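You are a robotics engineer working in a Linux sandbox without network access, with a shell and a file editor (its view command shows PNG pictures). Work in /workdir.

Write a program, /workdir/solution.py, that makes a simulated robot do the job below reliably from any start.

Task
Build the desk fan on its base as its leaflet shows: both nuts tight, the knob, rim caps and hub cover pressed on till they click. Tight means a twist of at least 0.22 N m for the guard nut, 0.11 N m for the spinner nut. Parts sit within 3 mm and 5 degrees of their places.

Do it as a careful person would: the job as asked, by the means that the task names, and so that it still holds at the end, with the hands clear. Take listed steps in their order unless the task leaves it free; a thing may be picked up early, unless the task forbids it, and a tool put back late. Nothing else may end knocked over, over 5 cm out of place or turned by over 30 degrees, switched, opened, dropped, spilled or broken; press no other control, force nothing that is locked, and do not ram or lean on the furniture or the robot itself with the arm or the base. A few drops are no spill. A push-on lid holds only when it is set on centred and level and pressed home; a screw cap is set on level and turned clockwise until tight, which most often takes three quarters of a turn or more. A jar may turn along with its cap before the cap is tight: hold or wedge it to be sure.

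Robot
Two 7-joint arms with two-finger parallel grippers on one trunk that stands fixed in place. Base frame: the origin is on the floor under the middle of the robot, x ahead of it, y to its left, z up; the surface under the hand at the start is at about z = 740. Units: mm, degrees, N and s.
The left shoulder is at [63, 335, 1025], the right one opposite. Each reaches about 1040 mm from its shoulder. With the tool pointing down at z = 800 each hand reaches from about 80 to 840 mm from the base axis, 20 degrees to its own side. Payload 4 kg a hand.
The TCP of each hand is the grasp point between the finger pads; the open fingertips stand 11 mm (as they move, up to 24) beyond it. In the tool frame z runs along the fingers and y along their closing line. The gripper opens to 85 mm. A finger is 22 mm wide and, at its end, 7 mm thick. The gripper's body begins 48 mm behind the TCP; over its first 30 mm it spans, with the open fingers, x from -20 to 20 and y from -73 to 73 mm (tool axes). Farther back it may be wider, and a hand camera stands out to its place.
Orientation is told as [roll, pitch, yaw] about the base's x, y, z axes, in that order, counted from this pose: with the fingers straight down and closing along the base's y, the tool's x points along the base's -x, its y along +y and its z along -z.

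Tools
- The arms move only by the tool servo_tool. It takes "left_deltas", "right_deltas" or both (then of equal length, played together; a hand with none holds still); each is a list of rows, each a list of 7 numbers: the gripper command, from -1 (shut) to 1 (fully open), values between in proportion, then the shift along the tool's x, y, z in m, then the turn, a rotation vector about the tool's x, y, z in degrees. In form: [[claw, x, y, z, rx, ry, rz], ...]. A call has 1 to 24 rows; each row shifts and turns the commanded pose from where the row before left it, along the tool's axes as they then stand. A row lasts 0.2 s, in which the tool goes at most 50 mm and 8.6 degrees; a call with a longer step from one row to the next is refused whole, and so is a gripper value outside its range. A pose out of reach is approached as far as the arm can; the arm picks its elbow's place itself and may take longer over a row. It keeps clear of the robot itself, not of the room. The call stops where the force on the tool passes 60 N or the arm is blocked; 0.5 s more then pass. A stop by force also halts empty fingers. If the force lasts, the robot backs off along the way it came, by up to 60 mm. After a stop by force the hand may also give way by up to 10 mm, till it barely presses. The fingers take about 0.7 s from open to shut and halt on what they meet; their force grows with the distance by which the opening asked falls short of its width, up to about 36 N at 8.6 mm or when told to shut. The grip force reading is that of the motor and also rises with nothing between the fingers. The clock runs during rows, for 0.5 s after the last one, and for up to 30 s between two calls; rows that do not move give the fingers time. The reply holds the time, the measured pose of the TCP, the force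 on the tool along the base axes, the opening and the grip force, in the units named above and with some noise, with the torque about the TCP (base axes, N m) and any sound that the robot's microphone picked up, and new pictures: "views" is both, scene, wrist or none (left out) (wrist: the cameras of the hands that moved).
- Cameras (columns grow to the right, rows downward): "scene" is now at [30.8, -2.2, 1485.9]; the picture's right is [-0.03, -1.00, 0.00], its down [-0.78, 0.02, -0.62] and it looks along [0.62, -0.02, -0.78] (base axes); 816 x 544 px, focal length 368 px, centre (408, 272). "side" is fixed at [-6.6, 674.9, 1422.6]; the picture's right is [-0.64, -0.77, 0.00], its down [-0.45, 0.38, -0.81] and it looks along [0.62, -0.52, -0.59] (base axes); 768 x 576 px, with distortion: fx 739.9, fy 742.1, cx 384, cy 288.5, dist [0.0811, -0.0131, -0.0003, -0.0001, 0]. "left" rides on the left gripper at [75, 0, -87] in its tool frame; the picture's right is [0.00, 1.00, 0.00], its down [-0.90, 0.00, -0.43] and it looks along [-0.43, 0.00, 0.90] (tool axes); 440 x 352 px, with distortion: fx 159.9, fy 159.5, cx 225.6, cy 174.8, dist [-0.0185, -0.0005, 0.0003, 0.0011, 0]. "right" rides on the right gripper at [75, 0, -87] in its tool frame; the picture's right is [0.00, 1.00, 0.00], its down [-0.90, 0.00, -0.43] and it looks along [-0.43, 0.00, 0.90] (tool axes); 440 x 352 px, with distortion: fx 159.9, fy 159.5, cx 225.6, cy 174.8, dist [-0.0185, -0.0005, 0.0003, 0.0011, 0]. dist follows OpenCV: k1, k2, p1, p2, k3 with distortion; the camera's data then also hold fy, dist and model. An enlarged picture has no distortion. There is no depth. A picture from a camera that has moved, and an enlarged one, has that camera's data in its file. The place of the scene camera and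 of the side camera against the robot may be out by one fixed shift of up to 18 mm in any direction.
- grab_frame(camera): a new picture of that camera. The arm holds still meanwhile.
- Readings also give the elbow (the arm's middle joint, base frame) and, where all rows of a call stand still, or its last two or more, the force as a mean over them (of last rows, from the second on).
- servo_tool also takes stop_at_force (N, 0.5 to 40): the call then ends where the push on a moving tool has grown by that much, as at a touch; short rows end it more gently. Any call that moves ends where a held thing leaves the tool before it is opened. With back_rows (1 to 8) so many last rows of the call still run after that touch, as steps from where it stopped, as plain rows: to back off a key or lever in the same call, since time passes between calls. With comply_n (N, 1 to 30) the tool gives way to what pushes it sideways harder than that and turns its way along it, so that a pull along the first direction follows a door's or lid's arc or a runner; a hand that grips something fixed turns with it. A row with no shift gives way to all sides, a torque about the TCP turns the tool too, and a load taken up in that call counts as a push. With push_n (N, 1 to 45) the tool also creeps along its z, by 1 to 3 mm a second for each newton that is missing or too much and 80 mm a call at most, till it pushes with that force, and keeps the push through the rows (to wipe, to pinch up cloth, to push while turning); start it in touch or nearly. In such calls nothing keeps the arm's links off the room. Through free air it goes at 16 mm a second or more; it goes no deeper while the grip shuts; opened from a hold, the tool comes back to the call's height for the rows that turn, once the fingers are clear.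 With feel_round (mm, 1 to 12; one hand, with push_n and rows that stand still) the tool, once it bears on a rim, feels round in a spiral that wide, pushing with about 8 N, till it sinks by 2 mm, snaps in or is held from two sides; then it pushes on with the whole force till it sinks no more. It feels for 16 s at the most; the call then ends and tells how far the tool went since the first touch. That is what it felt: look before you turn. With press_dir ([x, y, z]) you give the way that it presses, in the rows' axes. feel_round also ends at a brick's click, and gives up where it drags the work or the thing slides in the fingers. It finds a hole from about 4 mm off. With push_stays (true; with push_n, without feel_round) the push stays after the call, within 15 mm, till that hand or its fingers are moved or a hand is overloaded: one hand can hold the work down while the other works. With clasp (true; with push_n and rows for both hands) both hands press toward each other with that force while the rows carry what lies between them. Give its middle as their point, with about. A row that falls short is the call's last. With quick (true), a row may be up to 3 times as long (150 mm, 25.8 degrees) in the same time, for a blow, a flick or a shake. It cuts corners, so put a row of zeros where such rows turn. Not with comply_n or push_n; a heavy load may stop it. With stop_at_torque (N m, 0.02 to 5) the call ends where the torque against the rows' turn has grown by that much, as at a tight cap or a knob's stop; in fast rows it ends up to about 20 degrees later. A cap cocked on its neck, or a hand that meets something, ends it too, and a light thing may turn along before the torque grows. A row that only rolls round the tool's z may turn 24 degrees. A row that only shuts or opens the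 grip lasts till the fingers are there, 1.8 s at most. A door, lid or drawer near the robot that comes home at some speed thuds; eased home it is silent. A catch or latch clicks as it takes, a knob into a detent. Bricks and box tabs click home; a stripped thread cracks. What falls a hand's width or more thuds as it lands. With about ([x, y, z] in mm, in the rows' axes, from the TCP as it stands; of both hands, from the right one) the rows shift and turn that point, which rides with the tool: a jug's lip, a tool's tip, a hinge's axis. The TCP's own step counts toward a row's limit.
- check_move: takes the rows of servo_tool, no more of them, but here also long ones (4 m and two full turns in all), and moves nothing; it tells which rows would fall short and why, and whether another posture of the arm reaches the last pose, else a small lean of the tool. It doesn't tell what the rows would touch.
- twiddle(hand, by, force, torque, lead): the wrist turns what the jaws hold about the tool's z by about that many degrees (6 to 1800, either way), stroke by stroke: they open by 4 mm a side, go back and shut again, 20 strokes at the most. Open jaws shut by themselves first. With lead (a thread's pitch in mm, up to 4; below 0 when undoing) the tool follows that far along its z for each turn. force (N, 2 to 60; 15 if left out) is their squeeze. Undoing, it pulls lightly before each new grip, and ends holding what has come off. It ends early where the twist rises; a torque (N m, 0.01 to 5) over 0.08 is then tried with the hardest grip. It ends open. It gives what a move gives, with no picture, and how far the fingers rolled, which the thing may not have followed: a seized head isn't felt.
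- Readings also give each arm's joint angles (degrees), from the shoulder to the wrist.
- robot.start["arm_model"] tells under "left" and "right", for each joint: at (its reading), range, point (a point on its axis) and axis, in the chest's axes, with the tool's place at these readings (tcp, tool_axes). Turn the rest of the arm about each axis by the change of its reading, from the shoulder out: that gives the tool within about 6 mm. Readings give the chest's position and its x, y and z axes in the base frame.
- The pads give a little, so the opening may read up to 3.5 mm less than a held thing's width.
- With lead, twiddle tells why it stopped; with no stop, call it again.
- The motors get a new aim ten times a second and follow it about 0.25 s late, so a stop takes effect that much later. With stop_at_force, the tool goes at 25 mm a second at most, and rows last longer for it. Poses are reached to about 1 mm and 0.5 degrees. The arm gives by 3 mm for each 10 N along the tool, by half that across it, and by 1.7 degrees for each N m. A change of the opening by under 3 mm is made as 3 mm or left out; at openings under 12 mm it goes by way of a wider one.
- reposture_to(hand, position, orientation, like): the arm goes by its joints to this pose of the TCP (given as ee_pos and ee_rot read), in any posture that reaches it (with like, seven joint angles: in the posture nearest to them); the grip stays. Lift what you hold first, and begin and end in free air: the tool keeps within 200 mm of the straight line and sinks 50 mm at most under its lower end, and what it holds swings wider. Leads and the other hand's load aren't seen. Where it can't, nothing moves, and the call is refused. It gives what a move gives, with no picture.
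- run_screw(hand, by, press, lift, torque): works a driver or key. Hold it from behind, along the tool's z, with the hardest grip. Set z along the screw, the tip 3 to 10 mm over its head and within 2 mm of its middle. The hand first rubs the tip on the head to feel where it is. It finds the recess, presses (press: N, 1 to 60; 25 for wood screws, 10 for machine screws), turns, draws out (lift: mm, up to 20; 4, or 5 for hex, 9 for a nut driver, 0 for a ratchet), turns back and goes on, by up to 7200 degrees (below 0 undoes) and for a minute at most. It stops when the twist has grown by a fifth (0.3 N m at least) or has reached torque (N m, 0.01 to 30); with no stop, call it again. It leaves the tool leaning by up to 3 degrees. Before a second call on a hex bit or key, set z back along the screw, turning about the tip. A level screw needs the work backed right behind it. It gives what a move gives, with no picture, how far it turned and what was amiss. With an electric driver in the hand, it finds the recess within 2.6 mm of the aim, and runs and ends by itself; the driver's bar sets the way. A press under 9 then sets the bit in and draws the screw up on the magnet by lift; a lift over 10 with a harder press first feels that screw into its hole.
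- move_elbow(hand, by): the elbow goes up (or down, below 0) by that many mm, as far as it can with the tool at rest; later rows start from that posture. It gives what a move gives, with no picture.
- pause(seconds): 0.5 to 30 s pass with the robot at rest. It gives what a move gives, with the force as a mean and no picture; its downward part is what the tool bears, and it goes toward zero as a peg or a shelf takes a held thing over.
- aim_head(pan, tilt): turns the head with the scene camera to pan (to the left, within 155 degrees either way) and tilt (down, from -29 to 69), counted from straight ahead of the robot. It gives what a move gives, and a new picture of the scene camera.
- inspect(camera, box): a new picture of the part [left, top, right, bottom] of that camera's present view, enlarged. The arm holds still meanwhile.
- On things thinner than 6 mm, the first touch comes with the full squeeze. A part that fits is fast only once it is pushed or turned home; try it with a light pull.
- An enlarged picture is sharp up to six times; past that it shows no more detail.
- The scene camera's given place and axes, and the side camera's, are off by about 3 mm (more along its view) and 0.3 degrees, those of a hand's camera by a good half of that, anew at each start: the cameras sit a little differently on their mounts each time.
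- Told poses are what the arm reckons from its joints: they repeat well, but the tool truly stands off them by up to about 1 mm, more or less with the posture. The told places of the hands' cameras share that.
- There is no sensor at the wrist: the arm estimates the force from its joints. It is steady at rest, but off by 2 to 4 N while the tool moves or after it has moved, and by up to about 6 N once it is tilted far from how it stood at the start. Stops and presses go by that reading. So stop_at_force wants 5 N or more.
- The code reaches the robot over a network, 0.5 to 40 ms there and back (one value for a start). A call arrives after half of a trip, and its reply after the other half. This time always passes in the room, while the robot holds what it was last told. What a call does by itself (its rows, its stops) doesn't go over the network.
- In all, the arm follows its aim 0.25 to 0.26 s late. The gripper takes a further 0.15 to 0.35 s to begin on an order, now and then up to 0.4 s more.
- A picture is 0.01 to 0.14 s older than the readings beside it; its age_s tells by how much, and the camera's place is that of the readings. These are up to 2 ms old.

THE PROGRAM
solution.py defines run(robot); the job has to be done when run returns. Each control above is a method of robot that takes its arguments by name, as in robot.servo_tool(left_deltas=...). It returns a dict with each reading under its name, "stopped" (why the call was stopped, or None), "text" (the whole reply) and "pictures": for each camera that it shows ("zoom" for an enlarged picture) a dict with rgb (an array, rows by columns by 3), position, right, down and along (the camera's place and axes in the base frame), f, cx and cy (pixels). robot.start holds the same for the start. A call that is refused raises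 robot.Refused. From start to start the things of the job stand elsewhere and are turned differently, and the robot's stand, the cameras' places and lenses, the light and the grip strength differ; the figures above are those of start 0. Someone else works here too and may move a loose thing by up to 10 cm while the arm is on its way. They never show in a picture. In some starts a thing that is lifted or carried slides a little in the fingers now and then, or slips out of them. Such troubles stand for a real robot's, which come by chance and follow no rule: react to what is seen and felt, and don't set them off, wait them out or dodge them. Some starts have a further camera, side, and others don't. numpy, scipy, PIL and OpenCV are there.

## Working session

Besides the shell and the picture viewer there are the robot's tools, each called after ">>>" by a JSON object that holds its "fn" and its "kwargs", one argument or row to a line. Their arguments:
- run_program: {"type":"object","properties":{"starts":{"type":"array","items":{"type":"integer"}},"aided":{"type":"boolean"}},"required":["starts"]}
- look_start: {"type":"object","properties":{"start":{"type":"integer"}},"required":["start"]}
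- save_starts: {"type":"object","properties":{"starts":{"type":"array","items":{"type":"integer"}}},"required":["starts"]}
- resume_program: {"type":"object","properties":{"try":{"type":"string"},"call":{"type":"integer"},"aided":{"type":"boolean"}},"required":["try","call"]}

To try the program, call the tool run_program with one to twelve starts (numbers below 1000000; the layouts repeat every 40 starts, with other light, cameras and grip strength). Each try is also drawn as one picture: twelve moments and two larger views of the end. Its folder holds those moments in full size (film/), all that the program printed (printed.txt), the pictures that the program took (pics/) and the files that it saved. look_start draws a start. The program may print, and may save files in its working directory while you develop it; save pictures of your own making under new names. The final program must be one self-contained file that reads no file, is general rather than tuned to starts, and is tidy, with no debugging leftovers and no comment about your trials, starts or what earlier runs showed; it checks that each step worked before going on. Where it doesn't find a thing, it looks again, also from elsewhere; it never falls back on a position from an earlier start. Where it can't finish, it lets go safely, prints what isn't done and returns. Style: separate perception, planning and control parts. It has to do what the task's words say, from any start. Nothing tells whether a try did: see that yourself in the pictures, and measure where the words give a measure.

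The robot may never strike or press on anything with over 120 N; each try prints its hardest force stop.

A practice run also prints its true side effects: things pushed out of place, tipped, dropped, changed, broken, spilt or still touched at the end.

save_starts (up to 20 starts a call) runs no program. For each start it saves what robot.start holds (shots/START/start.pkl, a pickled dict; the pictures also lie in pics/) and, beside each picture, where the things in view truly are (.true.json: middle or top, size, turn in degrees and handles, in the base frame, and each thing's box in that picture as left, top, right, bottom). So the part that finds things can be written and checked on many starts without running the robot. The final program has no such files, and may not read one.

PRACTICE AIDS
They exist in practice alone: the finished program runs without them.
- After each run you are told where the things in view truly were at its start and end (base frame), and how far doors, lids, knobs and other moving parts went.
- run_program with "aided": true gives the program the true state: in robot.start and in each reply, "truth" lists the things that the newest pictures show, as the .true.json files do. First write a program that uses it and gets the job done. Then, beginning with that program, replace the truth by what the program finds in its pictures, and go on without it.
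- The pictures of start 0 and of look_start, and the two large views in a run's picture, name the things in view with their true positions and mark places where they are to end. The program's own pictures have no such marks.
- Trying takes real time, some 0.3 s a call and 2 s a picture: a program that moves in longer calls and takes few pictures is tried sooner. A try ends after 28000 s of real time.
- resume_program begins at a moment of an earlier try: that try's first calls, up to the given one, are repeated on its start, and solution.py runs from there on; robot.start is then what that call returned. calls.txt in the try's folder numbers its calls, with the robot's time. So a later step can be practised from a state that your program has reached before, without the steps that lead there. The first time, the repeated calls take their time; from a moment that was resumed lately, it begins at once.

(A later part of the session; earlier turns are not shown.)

```bash
cd /workdir; cat src/z_job.py
```

```text
# ============================================================================
# The job
# ============================================================================

ATTEMPTS = 8
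TABLE_CORNERS = np.array([(x, y, TABLE_Z) for x in (250, 880) for y in (-620, 620)])
SPOTTING_ORDER = (REAR_GUARD, DOME, PROPELLER, HUB_COVER, GUARD_NUT, KNOB, SPINNER, RIM_CAP)
SEARCH_STATIONS = np.array([(420, 400), (660, 400), (660, 130), (420, 130),
                            (420, -130), (660, -130), (660, -400), (420, -400)])
PRESS_DEPTHS = range(8, 42, 3)
HARDEST_PRESS = 50.0
STEADYING_PUSH, TRAY_PUSH = 15.0, 45.0


class Job:

    def __init__(self, robot):
        self.link = Link(robot)
        self.arms = [Arm(self.link, side) for side in ("left", "right")]
        self.head = HeadCamera(self.link, "scene")
        self.world = World()
        self.steps, self.pan, self.surveyed = list(LEAFLET), 0, False
        self.clicks_before, self.presses = 0, 0

    def other(self, arm):
        return self.arms[arm is self.arms[0]]

    def nearest_arm(self, point):
        """The nearer arm, unless the point is too close under its shoulder."""
        return min(self.arms, key=lambda arm: (arm.reach.distance(point) < CRAMPED,
                                               arm.reach.distance(point)))

    # ---- Looking round

    def overview(self):
        for arm in self.arms:
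            arm.park()
        self.head.aim(self.pan, 53)
        picture = self.head.look(TABLE_CORNERS).picture
        self.head.gains = colour_gains(self.head.view(picture),
                                       plan_points(TABLE_Z)[70:290:4, 70:-70:4].reshape(-1, 3))
        return self.head.view(picture)

    def missing(self, part):
        """How many of a part are still to be fitted, but are not known to lie anywhere."""
        return sum(step.part is part for step in self.steps) - len(self.world.loose_ones(part))

    def pending(self):
        """The next part, as it would stand on its seat."""
        return [(step.part, self.world.seat(step, step.rest)) for step in self.steps[:1]]

    def fan_model(self):
        """The fan so far. Its next part hides some of it: in the fingers, or maybe on its seat."""
        world = self.world
        held = [(arm.held, arm.pose @ arm.grasp) for arm in self.arms if arm.held]
        maybe = [(part, world.fan.inverse() @ pose) for part, pose in self.pending() if not held]
        return Model(world.built, held, maybe)

    def known(self):
        """What may hide a loose part, or be mistaken for one."""
        return self.world.parts() + [seated for seated in self.pending() if not seated[0].is_big]

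    def spot_loose(self, view):
        """Takes stock of the parts that are still to be fitted."""
        world = self.world
        spotter, world.loose = Spotter(view, world.table), []
        for part in SPOTTING_ORDER:
            mirages = [thing.pose.p for thing in world.mirages if thing.part.upright is part]
            spots = spotter.spot(part, self.known(), self.missing(part), mirages)
            world.loose += [Thing(part, spot) for spot in spots]

    def survey(self):
        view = self.overview()
        table = Table(view)
        if table.covers(self.world.table):
            self.world.table = table
        try:
            self.find_fan(self.head)
        except Trouble:
            self.watch_fan(self.nearest_arm(self.world.fan.p))
        self.spot_loose(view)

    def look_for(self, arm, part):
        """One more of a part in the view of a hand's camera: on the table, or on other things."""
        world, view = self.world, arm.camera.look()
        others = [thing.pose.p for thing in world.loose_ones(part)]
        known, slack = ([], 4) if part.is_big else (self.known(), 0)
        for relief in (None, world.relief(part)):
            for spot in Spotter(view, world.table, relief, slack).spot(part, known, 3, others):
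                close = arm.camera.look(part.bounds(spot, 22))
                stance, pose, support = locate_loose(close, part, spot, world.parts())
                if support > ENOUGH:
                    return Thing(stance, pose)
        return None

    def search(self, part):
        """Looks for one more of a part with the hands' cameras: round the fan, then all over."""
        tour = [(self.world.fan.p, roll) for roll in (0, 110, -110)]
        for station, roll in tour + [(np.r_[spot, TABLE_Z], 0) for spot in SEARCH_STATIONS]:
            arm = self.nearest_arm(station)
            self.other(arm).park()
            arm.set_opening(85)
            arm.travel(arm.reach.over(station, TRAVEL_Z + 30, roll))
            thing = self.look_for(arm, part)
            if thing:
                return self.world.loose.append(thing)

    def is_covered(self, view):
        """Whether a guard that is still to be fitted lies askew on the fan, and hides it."""
        return not any(arm.held for arm in self.arms) and any(
            locate_seated(view, part, seat, seat, self.world.fan_parts())[1] > SURELY
            for part, seat in self.pending() if part.period)

    def find_fan(self, camera):
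        """Measures the fan where it stood, else within a hand's breadth of there."""
        world = self.world
        for reach, turned in ((10, 4), (130, 40)):
            view = camera.look(world.fan_bounds(reach))
            pose, support = locate(view, self.fan_model(), world.fan, reach, turns_of(BASE, turned))
            if support > ENOUGH:
                world.fan = pose
            if support > ENOUGH or self.is_covered(view):
                return view
        raise Trouble("the fan is not in sight")

    def watch_fan(self, arm):
        self.other(arm).park()
        arm.travel(arm.reach.over(self.world.fan.p, TRAVEL_Z))
        return self.find_fan(arm.camera)

    # ---- Getting ready

    def find_base(self):
        """Finds the base from the head, then sets the head camera's place right by a hand's."""
        world, head = self.world, self.head
        view = self.overview()
        world.table = Table(view)
        for spot in Spotter(view, world.table).spot(BASE, [], 2):
            close = head.look(BASE.bounds(spot))
            world.fan, support = locate_base(close, spot)
            if support > ENOUGH:
                break
        else:
            self.pan = 15 if self.pan <= 0 else -15
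            raise Trouble("the base is not in sight")
        from_head, _ = fit_pose([close], Model.of(BASE), world.fan, (30, 30, 30, 0.3, 0.3, 4))

        arm = self.nearest_arm(world.fan.p)
        arm.travel(arm.reach.over(world.fan.p, TRAVEL_Z, 90))
        self.balance_colours(arm)
        seen = arm.camera.look(BASE.bounds(world.fan, 30))
        world.fan, support = locate(seen, Model.of(BASE), world.fan, 32, turns_of(BASE, 4))
        if support < ENOUGH:
            raise Trouble("the base is not where the head camera saw it")
        head.mount = head.mount.shifted((world.fan.p - from_head.p) @ close.told.R)
        view = head.view(view.picture)
        world.table = Table(view)
        self.spot_loose(view)
        self.surveyed = True

    def balance_colours(self, arm):
        bare = plan_points(TABLE_Z)[grown(self.world.table.bare, -20)]
        near = np.linalg.norm(bare - arm.pose.p, axis=1) < 550
        arm.camera.gains = colour_gains(arm.camera.look(), bare[near][::4])

    def draw_base_near(self):
        """Carries the base just clear of the table to where both hands can work on it."""
        world = self.world
        shift = plan_base_shift(world, [arm.reach for arm in self.arms])
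        if not shift.any():
            return
        arm, base = self.nearest_arm(world.fan.p), Thing(BASE, world.fan)
        goal = world.fan.p + shift
        self.take(arm, base)
        arm.play(arm.rows_to(arm.aim.shifted(UP * 9), 3))    # stretched out, the arm sags under it
        arm.move(arm.aim.shifted(goal - base.pose.p), 10)
        arm.feel(arm.aim.shifted(-UP * 10), step=2)
        world.fan = Pose.level(goal, base.pose.yaw)
        arm.let_go(BASE)
        arm.rise(step=GENTLY)

    def calibrate(self, arm):
        """Finds how a hand's camera sits, from views of the base from both sides."""
        world, views, places = self.world, [], []
        self.other(arm).park()
        for roll, back in ((90, 0), (-90, 0), (-90, 45)):
            arm.travel(arm.reach.over(world.fan.p, 945, roll) @ Pose((back, 0, 0)))
            if not views:
                self.balance_colours(arm)
            views.append(self.find_fan(arm.camera))
            views.append(arm.camera.look(world.fan(
                [heading(a) * 45 + UP * z for a in range(0, 360, 30) for z in (100, 150)])))
            places.append(world.fan.p)
        if np.ptp(places, axis=0).max() > 16:
            raise Trouble("the base has moved between two pictures")
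        arm.camera.mount, world.fan = fit_mount(views, Model.of(BASE), world.fan)

    # ---- Taking a part

    def look_down(self, arm, thing, grip, height):
        """Hovers over a grip and measures the thing there, and the stance that it has."""
        part = thing.part
        arm.set_opening(part.width + FINGER_ROOM)
        arm.travel(arm.reach.above(grip, height))
        view = arm.camera.look(part.bounds(thing.pose, 22))
        if part is BASE:
            pose, support = locate(view, Model.of(part), thing.pose, 18, turns_of(part, 4))
        else:
            part, pose, support = locate_loose(view, part, thing.pose, self.world.parts(but=thing))
        if support < ENOUGH:
            self.world.mirages.append(thing)
            raise Trouble(f"the {part.name} is not where it was")
        thing.part, thing.pose = part, pose

    def line_up(self, arm, thing, offset):
        """Brings the open hand over a thing, and gives the tool pose that takes it."""
        self.look_down(arm, thing, plan_grip(self.world, arm.reach, thing, offset), TRAVEL_Z)
        for last in (False, False, True):
            part, pose = thing.part, thing.pose
            grip = plan_grip(self.world, arm.reach, thing, offset)
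            self.look_down(arm, thing, grip, max(HOVER_Z, pose.p[2] + part.height + 48))
            period = 360 if part.fallen and not last else part.period
            turned = wrap(thing.pose.yaw - pose.yaw, period) if period else 0.0
            if thing.part is part and abs(turned) < 20:
                return Pose.level(thing.pose.p, turned) @ grip.shifted(-pose.p)
        raise Trouble(f"it is not clear how the {thing.part.name} lies")

    def take(self, arm, thing, offset=0.0):
        """Closes the fingers on a thing where it stands."""
        grip, part = self.line_up(arm, thing, offset), thing.part
        arm.move(arm.reach.above(grip, arm.aim.p[2]))
        low_enough = grip.p[2] + part.spare
        if arm.lower(grip, (TOUCH, TOUCH + 3), low_enough):
            arm.move(arm.aim.shifted(UP * 1.0))
        if arm.pose.p[2] > low_enough + 1.5:
            self.world.misses.append(grip)
            raise Trouble(f"the fingers met something on their way to the {part.name}")
        arm.grip(0)
        if not arm.holds(part):
            self.world.misses.append(grip)
            arm.let_go(part)
            raise Trouble(f"the fingers did not get the {part.name}")
        arm.held, arm.grasp = part, expected_grasp(arm.pose, thing)

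    def set_down(self, arm):
        """Sets what a hand holds on a clear spot of the table, and lets go."""
        arm.rise(step=GENTLY)
        tool, thing = plan_setting_down(self.world, arm.reach, arm.held, arm.grasp, arm.pose.p)
        arm.travel(tool.shifted(UP * 40))
        arm.lower(tool.shifted(-UP * 6), (TOUCH, TOUCH + 3), tool.p[2] + 10)
        arm.let_go(arm.held)
        self.world.loose.append(thing)
        arm.move(arm.aim.shifted(UP * 45), GENTLY)
        return thing

    def bear_on(self, helper, tool, force):
        """One hand holds something down with its shut fingers."""
        helper.set_opening(0)
        helper.travel(tool.shifted(UP * 30))
        helper.lower(tool.shifted(-UP * 4), (6, 9), tool.p[2] + 14, step=2)
        if not -4 < helper.pose.p[2] - tool.p[2] < 16:
            raise Trouble("what is to be held down is not felt")
        helper.bear_down(force)

    def fetch(self, arm, thing, step):
        """Lifts a loose part. One that has fallen over or may lie askew is first stood level."""
        world, helper = self.world, self.other(arm)
        for _ in range(6):
            helper.park()
            wedged, offset = world.is_wedged(thing), plan_offset(world, arm.reach, step)
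            if wedged:
                grip = plan_grip(world, arm.reach, thing, offset)
                arm.park()
                self.bear_on(helper, plan_tray_hold(world, helper.reach, thing, grip), TRAY_PUSH)
            self.take(arm, thing, offset)
            if wedged:
                arm.pull_free()
            world.loose.remove(thing)
            self.clicks_before, self.presses = self.link.clicks, 0
            arm.rise(max(HOVER_Z, arm.aim.p[2] + 60), GENTLY)
            helper.park()
            if world.stands_level(thing):
                return
            thing = self.set_down(arm)
        raise Trouble(f"the {step.part.name} does not stand level")

    # ---- Fitting a part

    def check_grasp(self, arm):
        """Measures how the held part sits in the fingers; tells whether it is seen there."""
        expected = arm.pose @ arm.grasp
        view = arm.camera.look(arm.held.bounds(expected, 14))
        pose, support = locate_held(view, arm.held, expected, self.world.fan_parts())
        if support > ENOUGH:
            arm.grasp = arm.pose.inverse() @ pose
        return support > ENOUGH

    def check_seat(self, arm, step):
        """Measures the fan from close by a step's seat."""
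        world = self.world
        view = arm.camera.look(step.part.bounds(world.seat(step, step.rest - 12), 40))
        pose, support = locate(view, self.fan_model(), world.fan, 5, spread=SLIDING)
        if support > ENOUGH:
            world.fan = pose
        else:
            self.find_fan(arm.camera)

    def insert(self, arm, step, tool_at):
        """Feels the held part down from over its seat; tells whether it has entered."""
        def foot():
            return (arm.pose @ arm.grasp).p[2] - TABLE_Z

        def lower(forces):
            goal = arm.aim.shifted(UP * (tool_at(step.rest - 3).p[2] - arm.aim.p[2]))
            arm.lower(goal, forces, tool_at(step.rest + 1.8).p[2], step=2.5)

        lower((6, 9))
        if foot() > step.sunk and not step.part.is_big:
            self.check_grasp(arm)
        if step.sunk < foot() < step.mouth + 3:
            arm.feel_round()
            lower((6,))
        return arm.holds(step.part) and (foot() < step.sunk or arm.is_caught())

    def put_on(self, arm, step):
        """Lowers the held part onto its seat and lets it go there."""
        world, part = self.world, step.part
        turned, _ = plan_placing(world, arm.reach, part, arm.grasp, world.seat(step, step.rest))

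        def tool_at(height):
            return world.seat(step, height) @ turned @ arm.grasp.inverse()

        for _ in range(2):
            arm.travel(plan_lookout(arm.reach, part, arm.grasp, tool_at(step.rest), arm.aim.p))
            self.find_fan(arm.camera)
            if not part.is_big:
                arm.travel(tool_at(step.mouth + 22))
            if not self.check_grasp(arm):
                raise Trouble(f"the {part.name} is not seen in the fingers")
            if not part.is_big:
                self.check_seat(arm, step)
            arm.travel(tool_at(step.mouth + 6))
            if self.insert(arm, step, tool_at):
                arm.let_go(part)
                arm.rise(TABLE_Z + step.mouth + part.height + 45, GENTLY)
                return
            arm.rise(step=GENTLY)
        raise Trouble(f"the {part.name} does not go onto its seat")

    def on_seat(self, arm, step):
        """The pose of a step's part if it is on its seat. A guard askew there counts as loose."""
        world, part = self.world, step.part
        if step.clicks and self.clicked():
            return world.seat(step, step.home)
        yaw, seat = yaw_and_tilt(arm.aim)[0], world.seat(step, step.rest).p
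        if part.is_big:
            arm.travel(arm.reach.over(seat, TRAVEL_Z, yaw=yaw))
            view = self.find_fan(arm.camera)
        else:
            arm.travel(arm.reach.over(seat, seat[2] + part.height + 65, yaw=yaw))
            self.find_fan(arm.camera)
            self.check_seat(arm, step)
            view = arm.camera.look(part.bounds(world.seat(step, step.rest), 20))
        low, high = (world.seat(step, height) for height in
                     (step.home, step.sunk if step.clicks else step.rest))
        pose, support = locate_seated(view, part, low, high, world.fan_parts())
        if (support > SURELY and np.linalg.norm((pose.p - low.p)[:2]) < 3 and pose.tilt < 2.5
                and low.p[2] - 3 < pose.p[2] < high.p[2] + 3):
            return pose
        if support > SURELY and part.period:
            world.loose = [thing for thing in world.loose if thing.part is not part]
            world.loose.append(Thing(part, pose))
        return None

    def press(self, arm, step):
        """Presses on a part with shut fingers, harder and harder till it clicks."""
        world = self.world
        top = world.seat(step, step.rest).p + UP * (step.part.height + fingertip(0))
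        highest = top[2] + step.sunk - step.rest + 1
        arm.set_opening(0)
        arm.travel(tool_pose(top + UP * 12, yaw_and_tilt(arm.aim)[0]))
        arm.lower(arm.aim.shifted(-UP * 18), (6, 9), top[2] + 3, step=2)
        touch, clicks = arm.pose, self.link.clicks
        if not top[2] - 4 < touch.p[2] < highest:
            raise Trouble(f"the {step.part.name} is not felt on its seat")
        way = plan_press_way(world, arm.reach, step)
        for depth in PRESS_DEPTHS:
            stopped = arm.play(arm.rows_to(touch.shifted(way * depth), 2.5) + arm.still(2))
            if stopped or self.link.clicks > clicks or arm.push > HARDEST_PRESS:
                break
        arm.play(arm.rows_to(touch.shifted(UP * 2), 4))
        arm.rise(top[2] + 30, GENTLY)

    def steady(self, helper):
        """One hand bears down on the base's plate, so that it does not turn with a nut."""
        self.watch_fan(helper)
        self.bear_on(helper, plan_steadying(self.world, helper.reach), STEADYING_PUSH)

    def screw(self, arm, step, nut):
        """Runs a nut down its thread in long strokes, then tightens it."""
        part = step.part
        tool = tool_pose(nut.p + UP * (part.tips + fingertip(part.width)), arm.stroke_yaw())
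        arm.set_opening(part.width + FINGER_ROOM)
        arm.move(Pose(arm.aim.p, tool.R))
        arm.move(Pose([*tool.p[:2], arm.aim.p[2]], tool.R))
        arm.lower(tool, (TOUCH, TOUCH + 3), tool.p[2] + 2)
        if arm.pose.p[2] > tool.p[2] + 2:
            raise Trouble(f"the fingers do not get round the {part.name}")
        to_go = min(nut.p[2] - TABLE_Z, step.rest) - step.home
        for stroke in range(int(max(to_go - 0.3, 0) / STROKE_FEED)):
            arm.stroke(part.width, STROKE_FEED + (stroke == 0))
        stops = 0
        for _ in range(5):
            if stops < 2:
                stops += arm.twiddle(90 if stops else 540, step.torque)
        arm.let_go(part)
        arm.rise(arm.aim.p[2] + 45, GENTLY)
        if stops < 2:
            raise Trouble(f"the {part.name} does not come tight")

    def clicked(self):
        return self.link.clicks > self.clicks_before

    def press_home(self, arm, step):
        """Makes sure of a push fit: it clicks, or else stays put under the hardest press twice."""
        if not self.clicked():
            self.press(arm, step)
            self.presses += 1
        if not self.clicked() and self.presses < 2:
            raise Trouble(f"the {step.part.name} does not click")

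    def loose_part(self, part, again):
        world = self.world
        if again and self.missing(part):
            self.search(part)
        if not world.loose_ones(part):
            raise Trouble(f"no {part.name} is in sight")
        return min(world.loose_ones(part), key=lambda t: np.linalg.norm(t.pose.p - world.fan.p))

    def fit(self, step, again):
        """One step of the leaflet. Once tried before, its part may be on its seat already."""
        world, part = self.world, step.part
        arm, pose = self.nearest_arm(world.seat(step, 0).p), None
        if again:
            view = self.watch_fan(arm)
            if step.torque:
                world.fan, _ = locate_turned(view, self.fan_model(), world.fan)
            pose = self.on_seat(arm, step)
        if pose is None:
            thing = self.loose_part(part, again)
            arm = self.nearest_arm(thing.pose.p)
            self.fetch(arm, thing, step)
            self.put_on(arm, step)
        if step.clicks:
            self.press_home(arm, step)
        if step.torque:
            self.steady(self.other(arm))
        pose = self.on_seat(arm, step)
        if pose and step.torque:
            self.screw(arm, step, pose)
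            pose = self.on_seat(arm, step)
            arm.park()
            if pose and pose.p[2] > TABLE_Z + step.home + 3:
                raise Trouble(f"the {part.name} is stuck above its seat")
        if pose is None:
            raise Trouble(f"the {part.name} is not on its seat")
        seat = Pose.level(np.r_[pose.p[:2], TABLE_Z + step.home], pose.yaw)
        world.built.append((part, world.fan.inverse() @ seat))

    # ---- The whole

    def release(self, arm):
        """Opens the fingers, unless they hold a part that can be put down elsewhere."""
        if arm.held is BASE:
            if arm.is_gripping:
                arm.feel(arm.aim.shifted(-UP * 10), step=2)
            base = arm.pose @ arm.grasp
            self.world.fan = Pose.level([*base.p[:2], TABLE_Z], base.yaw)
        elif arm.held and arm.is_gripping:
            return
        arm.held = None
        if arm.is_gripping:
            arm.set_opening(arm.opening + FINGER_ROOM)
        arm.play(arm.still())

    def free_hands(self):
        """Puts down what the hands hold, and takes them clear of everything."""
        for arm in sorted(self.arms, key=lambda arm: arm.lean):
            self.release(arm)
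            arm.rise(step=GENTLY)
            if not arm.held:
                arm.park()
        for arm in self.arms:
            if arm.held:
                self.set_down(arm)
                arm.park()

    def persist(self, action):
        """Tries something several times, with a new look round after each trouble."""
        for attempt in range(ATTEMPTS):
            try:
                if attempt:
                    self.free_hands()
                    if self.surveyed:
                        self.survey()
                return action(attempt > 0)
            except Trouble as trouble:
                print(f"Trouble: {trouble}.")
        raise Trouble("giving up")

    def build(self):
        self.persist(lambda again: self.find_base())
        self.persist(lambda again: self.draw_base_near())
        for arm in reversed(self.arms):
            self.persist(lambda again: self.calibrate(arm))
        while self.steps:
            self.clicks_before, self.presses = self.link.clicks, 0
            self.persist(lambda again: self.fit(self.steps[0], again))
            print(f"Fitted the {self.steps.pop(0).part.name}.")


def run(robot):
    job = Job(robot)
    try:
        job.build()
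    except Trouble:
        print("Not done: " + ", ".join(step.part.name for step in job.steps) + ".")
    for _ in range(3):
        try:
            return job.free_hands()
        except Trouble as trouble:
            print(f"Trouble in taking the hands clear: {trouble}.")
```

```bash
cd /workdir; cat src/a_head.py src/b_solids.py src/c_parts.py
```

```text
"""Builds the desk fan on its base, in the order of its leaflet.

Layout: geometry helpers, the shapes of the parts, perception, planning,
control, and the job itself. Lengths are in mm, angles in degrees, forces in N.
"""
import itertools

import cv2
import numpy as np
from scipy import ndimage
from scipy.spatial.transform import Rotation


# ============================================================================
# Geometry
# ============================================================================

UP = np.array([0.0, 0.0, 1.0])
FINGERS_DOWN = np.diag([-1.0, 1.0, -1.0])


def unit(v):
    v = np.asarray(v, float)
    return v / np.maximum(np.linalg.norm(v, axis=-1, keepdims=True), 1e-9)


def turn(rotvec):
    return Rotation.from_rotvec(np.asarray(rotvec, float), degrees=True).as_matrix()


def rotvec_of(matrix):
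    return Rotation.from_matrix(matrix).as_rotvec(degrees=True)


def wrap(angle, period=360.0):
    return (angle + period / 2) % period - period / 2


def heading(angle):
    return np.array([np.cos(np.radians(angle)), np.sin(np.radians(angle)), 0.0])


def bearing(v):
    return float(np.degrees(np.arctan2(v[1], v[0])))


class Pose:
    """A rigid placement: rotation R, then shift p."""

    def __init__(self, p=(0, 0, 0), R=None):
        self.p = np.array(p, float)
        self.R = np.eye(3) if R is None else np.array(R, float)

    @staticmethod
    def level(p, yaw=0.0):
        return Pose(p, turn(UP * yaw))

    def __matmul__(self, other):
        return Pose(self.p + self.R @ other.p, self.R @ other.R)

    def __call__(self, points):
        return np.asarray(points, float) @ self.R.T + self.p

    def inverse(self):
        return Pose(-self.R.T @ self.p, self.R.T)

    def shifted(self, shift):
        return Pose(self.p + shift, self.R)

    def nudged(self, step):
        """Shifted by step[:3] and turned about its own origin by step[3:]."""
        return Pose(self.p + step[:3], turn(step[3:]) @ self.R)

    @property
    def yaw(self):
        return bearing(self.R[:, 0])

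    @property
    def tilt(self):
        return float(np.degrees(np.arccos(np.clip(self.R[2, 2], -1, 1))))


def tool_pose(point, yaw, lean=0.0):
    """Fingers down, turned by yaw, then leant about their closing line."""
    return Pose(point, turn(UP * yaw) @ turn([0, lean, 0]) @ FINGERS_DOWN)


def yaw_and_tilt(tool):
    """Splits the tool's attitude into a yaw and a following turn about a level axis."""
    axis = np.cross(-UP, tool.R[:, 2])
    tilt = unit(axis) * np.degrees(np.arctan2(np.linalg.norm(axis), -tool.R[2, 2]))
    return bearing((turn(-tilt) @ tool.R @ FINGERS_DOWN)[:, 0]), tilt


# ============================================================================
# Shapes. A part is a list of solids in its own frame, z up from its foot.
# A solid gives its outline (points, tangents, outward hints, edge rounding)
# and the distance at which rays enter it.
# ============================================================================

NOTHING, WHITE, NAVY, AZURE, ORANGE, STEEL, HAND = range(7)


def _slab(start, rays, low, high):
    """The stretch of each ray in which one coordinate lies between two bounds."""
    rays = np.where(np.abs(rays) < 1e-9, 1e-9, rays)
    a, b = (low - start) / rays, (high - start) / rays
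    return np.minimum(a, b), np.maximum(a, b)


def _within_radius(start, rays, radius):
    """The stretch of each ray that lies within a radius of the z axis."""
    a = np.maximum((rays[:, :2] ** 2).sum(1), 1e-12)
    b = rays[:, :2] @ start[:2]
    square = b * b - a * (start[:2] @ start[:2] - radius ** 2)
    root = np.sqrt(np.maximum(square, 0))
    return (np.where(square > 0, (-b - root) / a, np.inf),
            np.where(square > 0, (-b + root) / a, -np.inf))


def _ring(radius, spacing):
    count = int(max(12, 2 * np.pi * radius / spacing))
    angles = np.arange(count) * 2 * np.pi / count
    outward = np.stack([np.cos(angles), np.sin(angles), 0 * angles], 1)
    return outward, np.cross(UP, outward)


def _line(a, b, outward, rounding, spacing):
    count = int(max(2, np.linalg.norm(b - a) / spacing))
    points = a + np.outer((np.arange(count) + 0.5) / count, b - a)
    return points, np.tile(unit(b - a), (count, 1)), np.tile(outward, (count, 1)), rounding


class Tube:
    """An upright cylinder, with a bore if it has one. rounding: one value, or top and foot."""

    def __init__(self, tone, radius, z0, z1, bore=0.0, at=(0, 0), rounding=0.0, sharp=True):
        self.tone, self.radius, self.z0, self.z1 = tone, radius, z0, z1
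        self.bore, self.sharp = bore, sharp
        self.top, self.foot = np.broadcast_to(rounding, 2)
        self.at = np.array([at[0], at[1], 0.0])

    def outline(self, eye, spacing):
        low, high = self.z0 + self.foot, self.z1 - self.top
        for z, side, b in ((high, 1, self.top), (low, -1, self.foot)):
            out, along = _ring(self.radius, spacing)
            yield self.at + out * (self.radius - b) + UP * z, along, out + side * UP, b
        if self.bore:
            for z, side in ((self.z1, 1), (self.z0, -1)):
                out, along = _ring(self.bore, spacing)
                yield self.at + out * self.bore + UP * z, along, side * UP - out, 0.0
        to_eye = eye - self.at
        reach = np.hypot(*to_eye[:2])
        if reach > self.radius:
            for side in (1, -1):
                out = heading(bearing(to_eye) + side * np.degrees(np.arccos(self.radius / reach)))
                foot = self.at + out * self.radius
                yield _line(foot + UP * low, foot + UP * high, out, 0.0, spacing)

    def hit(self, eye, rays):
        start = eye - self.at
        z_in, z_out = _slab(start[2], rays[:, 2], self.z0, self.z1)
        r_in, r_out = _within_radius(start, rays, self.radius)
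        near, far = np.maximum(z_in, r_in), np.minimum(z_out, r_out)
        if self.bore:
            b_in, b_out = _within_radius(start, rays, self.bore)
            near = np.where((b_in < near) & (near < b_out), b_out, near)
        return np.where((near < far) & (far > 0), near, np.inf)


class Block:
    """An upright box, turned by yaw."""

    def __init__(self, tone, half, z0, z1, at=(0, 0), yaw=0.0, rounding=0.0, sharp=True):
        self.tone, self.rounding, self.sharp = tone, rounding, sharp
        self.half = np.array([half[0], half[1], (z1 - z0) / 2])
        self.pose = Pose.level([at[0], at[1], (z0 + z1) / 2], yaw)

    def outline(self, eye, spacing):
        half = self.half - self.rounding
        for axis in (0, 1):
            along = np.eye(3)[axis] * half[axis]
            for side in (1, -1):
                for level in (1, -1):
                    out = np.eye(3)[1 - axis] * side + UP * level
                    yield _line(self.pose(out * half - along), self.pose(out * half + along),
                                self.pose.R @ out, self.rounding, spacing)

    def hit(self, eye, rays):
        near, far = _slab(self.pose.inverse()(eye), rays @ self.pose.R, -self.half, self.half)
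        near, far = near.max(1), far.min(1)
        return np.where((near < far) & (far > 0), near, np.inf)


class Wire:
    """A level ring of round wire."""

    def __init__(self, tone, radius, z, gauge):
        self.tone, self.radius, self.z, self.gauge, self.sharp = tone, radius, z, gauge, True
        self.hit = Tube(tone, radius + gauge, z - gauge / 2, z + gauge / 2, radius - gauge).hit

    def outline(self, eye, spacing):
        out, along = _ring(self.radius, spacing)
        for side in (1, -1):
            yield out * self.radius + UP * self.z, along, out * side, self.gauge


class Turned:
    """A solid that is put into another attitude."""

    def __init__(self, solid, pose):
        self.solid, self.pose, self.tone, self.sharp = solid, pose, solid.tone, solid.sharp

    def outline(self, eye, spacing):
        for points, along, out, rounding in self.solid.outline(self.pose.inverse()(eye), spacing):
            yield self.pose(points), along @ self.pose.R.T, out @ self.pose.R.T, rounding

    def hit(self, eye, rays):
        return self.solid.hit(self.pose.inverse()(eye), rays @ self.pose.R)


def first_hit(eye, rays, things):
    """Distance to, and tone of, the nearest solid along each ray. things: (solids, pose) pairs."""
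    depth, tone = np.full(len(rays), np.inf), np.full(len(rays), NOTHING)
    for solids, pose in things:
        start, local = pose.inverse()(eye), rays @ pose.R
        for solid in solids:
            distance = solid.hit(start, local)
            nearer = distance < depth
            depth[nearer], tone[nearer] = distance[nearer], solid.tone
    return depth, tone


class Part:
    """What is known of a part.

    solids: its shape. veil: the space that its fine wires fill. marks: rings by which it is
    spotted from afar (tone, height, inner and outer radius, the share of that tone that rules
    the part out, the share that suits it). period: it looks the same after this turn, 0 if round.
    width: the opening that holds it. tips: the height of the fingertips over its foot.
    spare: how much higher they still get a hold. holds: where on it the fingers can close;
    on its axis if None.

    A plug has a socket in its foot. Once dropped it may be lying or inverted; these stances
    are parts of their own, whose upright is the plug.
    """

    def __init__(self, name, solids, marks, radius, height, width, tips=2.5, period=0.0,
                 veil=(), holds=None):
        self.name, self.solids, self.marks = name, solids, marks
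        self.cover = list(solids) + list(veil)
        self.radius, self.height, self.period = radius, height, period
        self.width, self.tips, self.holds = width, tips, holds
        self.spare = min(8.0, height - 4 - tips)
        self.tone, self.upright = marks[0][0], self
        self.socket = self.lying = self.inverted = None

    @property
    def is_big(self):
        return self.radius > 30

    @property
    def fallen(self):
        return self.upright is not self

    def bounds(self, pose, margin=6.0):
        """Points round the part, to frame a picture."""
        return pose([heading(angle) * (self.radius + margin) + UP * z
                     for angle in range(0, 360, 30) for z in (0, self.height)])


def _round_part(name, tone, radius, height, width, bore=0.0, rounding=(1.2, 0.3)):
    outside = (radius + 3, radius + 7, 0.8, 0.35)
    marks = [(tone, height, max(bore + 2, radius - 7), radius - 1.5, 0.45, 0.9),
             (tone, height, *outside), (tone, 0, *outside),
             (tone, height, 0, bore - 5, 0.9, 0.3) if bore else (tone, 2, 0, radius - 3, 0.45, 0.9)]
    solids = [Tube(tone, radius, 0, height, bore, rounding=rounding)]
    return Part(name, solids, marks, radius, height, width)


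def _plug(name, tone, radius, height, width, socket):
    """A plug with its fallen stances.

    Lying, it has its socket toward +x and is held with the fingertips under its axis.
    If it is as long as it is wide, it can then be held by its ends too.
    """
    plug = _round_part(name, tone, radius, height, width)
    on_side = Turned(plug.solids[0], Pose((height / 2, 0, radius), turn([0, -90, 0])))
    on_top = Turned(plug.solids[0], Pose((0, 0, height), turn([180, 0, 0])))
    ways = (0, 180, 90, -90) if abs(height - width) < 1 else (0, 180)
    plug.lying = Part(name, [on_side], plug.marks, np.hypot(radius, height / 2), 2 * radius, width,
                      tips=max(radius - 7, 2.5), period=180,
                      holds=[Pose(R=turn(UP * way)) for way in ways])
    plug.lying.spare = radius - 1.5 - plug.lying.tips
    plug.inverted = Part(name, [on_top], plug.marks, radius, height, width)
    plug.socket, plug.lying.upright, plug.inverted.upright = socket, plug, plug
    return plug


def _veil(radius, z):
    return Tube(NOTHING, radius, z, z + 0.5, sharp=False)


PEG_CIRCLE = 90.0
PEG_ANGLES = (45, 135, 225, 315)
SPINDLE = np.array([105.4, 0.0, 0.0])
PLATE_CORNERS = [(x, y) for x in (-35.3, 97.7) for y in (-31.5, 31.5)]

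BASE = Part(
    "base",
    [Block(WHITE, (96.5, 31.5), 0, 28.2, at=(31.2, 0), rounding=1.5),
     Block(WHITE, (66.5, 61.5), 0, 28.2, at=(31.2, 0), rounding=1.5),
     *[Tube(WHITE, 30, 0, 28.2, at=corner, rounding=1.5) for corner in PLATE_CORNERS],
     Tube(STEEL, 3, 28, 38.5, at=SPINDLE, rounding=2),
     Tube(WHITE, 32.6, 45, 100.3, rounding=2),
     Block(WHITE, (15, 5), 28, 86, at=(0, 43), sharp=False),
     Block(WHITE, (15, 5), 28, 86, at=(0, -43), sharp=False),
     Block(NAVY, (9, 52), 62, 80, sharp=False),
     Block(NAVY, (18.1, 18.1), 100, 101.8, rounding=0.3),
     Tube(NAVY, 13.75, 101.8, 117.6, rounding=1.5),
     Tube(STEEL, 6, 117.6, 121),
     Tube(STEEL, 3, 121, 156.5, rounding=1)],
    [(NAVY, 104, 0, 15, 0.3, 0.9), (WHITE, 100, 26, 31, 0.2, 0.9), (WHITE, 28, 48, 58, 0.2, 0.8)],
    radius=135, height=157, width=27.0, tips=105, period=360)

REAR_GUARD = Part(
    "pegged guard",
    [Tube(NAVY, 81.1, 18, 36, bore=77.9), Wire(NAVY, 47, 2.3, 1), Wire(NAVY, 64, 2.3, 1),
     *[Block(NAVY, (5.75, 30), 0, 4, at=heading(a) * 24.25, yaw=a) for a in (0, 90, 180, 270)],
     *[Block(NAVY, (9, 7.8), 30, 36, at=heading(a) * 89, yaw=a, rounding=0.5) for a in PEG_ANGLES],
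     *[Tube(NAVY, 2.9, 36, 51.3, at=heading(a) * PEG_CIRCLE, rounding=2) for a in PEG_ANGLES]],
    [(NAVY, 27, 77, 82, 0.4, 1), (NAVY, 3, 26, 29, 0.3, 1), (NAVY, 36, 104, 112, 0.9, 0.3)],
    radius=98, height=52, width=4.7, tips=21, period=90, veil=[_veil(78, 0)],
    holds=[Pose.level(heading(a) * 79.4, a + side)
           for a in range(0, 360, 90) for side in (90, -90)])

DOME = Part(
    "domed guard",
    [Tube(WHITE, 81, 0, 16, bore=77.7), Wire(WHITE, 40, 33, 1), Wire(WHITE, 62, 33, 1),
     Tube(WHITE, 21, 32, 34), Tube(WHITE, 14.2, 34, 47, rounding=0.5),
     *[Tube(WHITE, 9.4, 0, 6, 3.5, heading(a) * PEG_CIRCLE, 0.5) for a in PEG_ANGLES]],
    [(WHITE, 14, 77, 81, 0.3, 0.9), (WHITE, 47, 0, 12, 0.4, 1), (WHITE, 8, 106, 114, 0.7, 0.2)],
    radius=100, height=47, width=30.1, tips=36, period=90, veil=[_veil(78, 15), _veil(64, 31)])

PROPELLER = Part(
    "propeller",
    [Tube(AZURE, 18.9, 0, 26, rounding=0.5), Tube(AZURE, 70, 1, 13, sharp=False),
     Tube(NAVY, 3.25, 25.9, 26.1)],
    [(AZURE, 26, 6, 17, 0.3, 1), (AZURE, 8, 40, 62, 0.15, 0.6), (AZURE, 8, 76, 100, 0.4, 0)],
    radius=70, height=26, width=38.1, tips=15.5)
PROPELLER.cover[1] = Tube(NOTHING, 70, 1, 13)    # between its blades, anything may show

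GUARD_NUT = _round_part("guard nut", WHITE, 23.3, 12.6, 45.6, bore=14.4, rounding=(0.5, 0))
KNOB = _plug("knob", NAVY, 13.88, 16, 27.6, socket=3.3)
SPINNER = _plug("spinner nut", ORANGE, 12.96, 15, 25.7, socket=3.3)
RIM_CAP = _plug("rim cap", ORANGE, 7.42, 15, 14.9, socket=3.3)
HUB_COVER = _plug("hub cover", NAVY, 20.97, 17, 41.2, socket=14.5)


def fingertip(opening):
    """How far the fingertips stand beyond the TCP."""
    return float(np.sqrt(57.0 ** 2 - ((opening - 11) / 2) ** 2) - 32.3)


def hand_solids(opening):
    """The gripper in the tool frame as its camera sees it, a little oversize."""
    tip, half = fingertip(opening), opening / 2
    solids = [Block(HAND, (22, 45), -90, -44, sharp=False)]
    for side in (1, -1):
        solids += [
            Block(HAND, (12, 6), tip - 38, tip + 0.7, at=(0, side * (half + 5.3)), sharp=False),
            Block(HAND, (15, 12), tip - 45, tip - 14, at=(0, side * (half + 15)), sharp=False),
            Block(HAND, (21, 35), -80, tip - 40, at=(0, side * (half + 33)), sharp=False)]
    return solids
```

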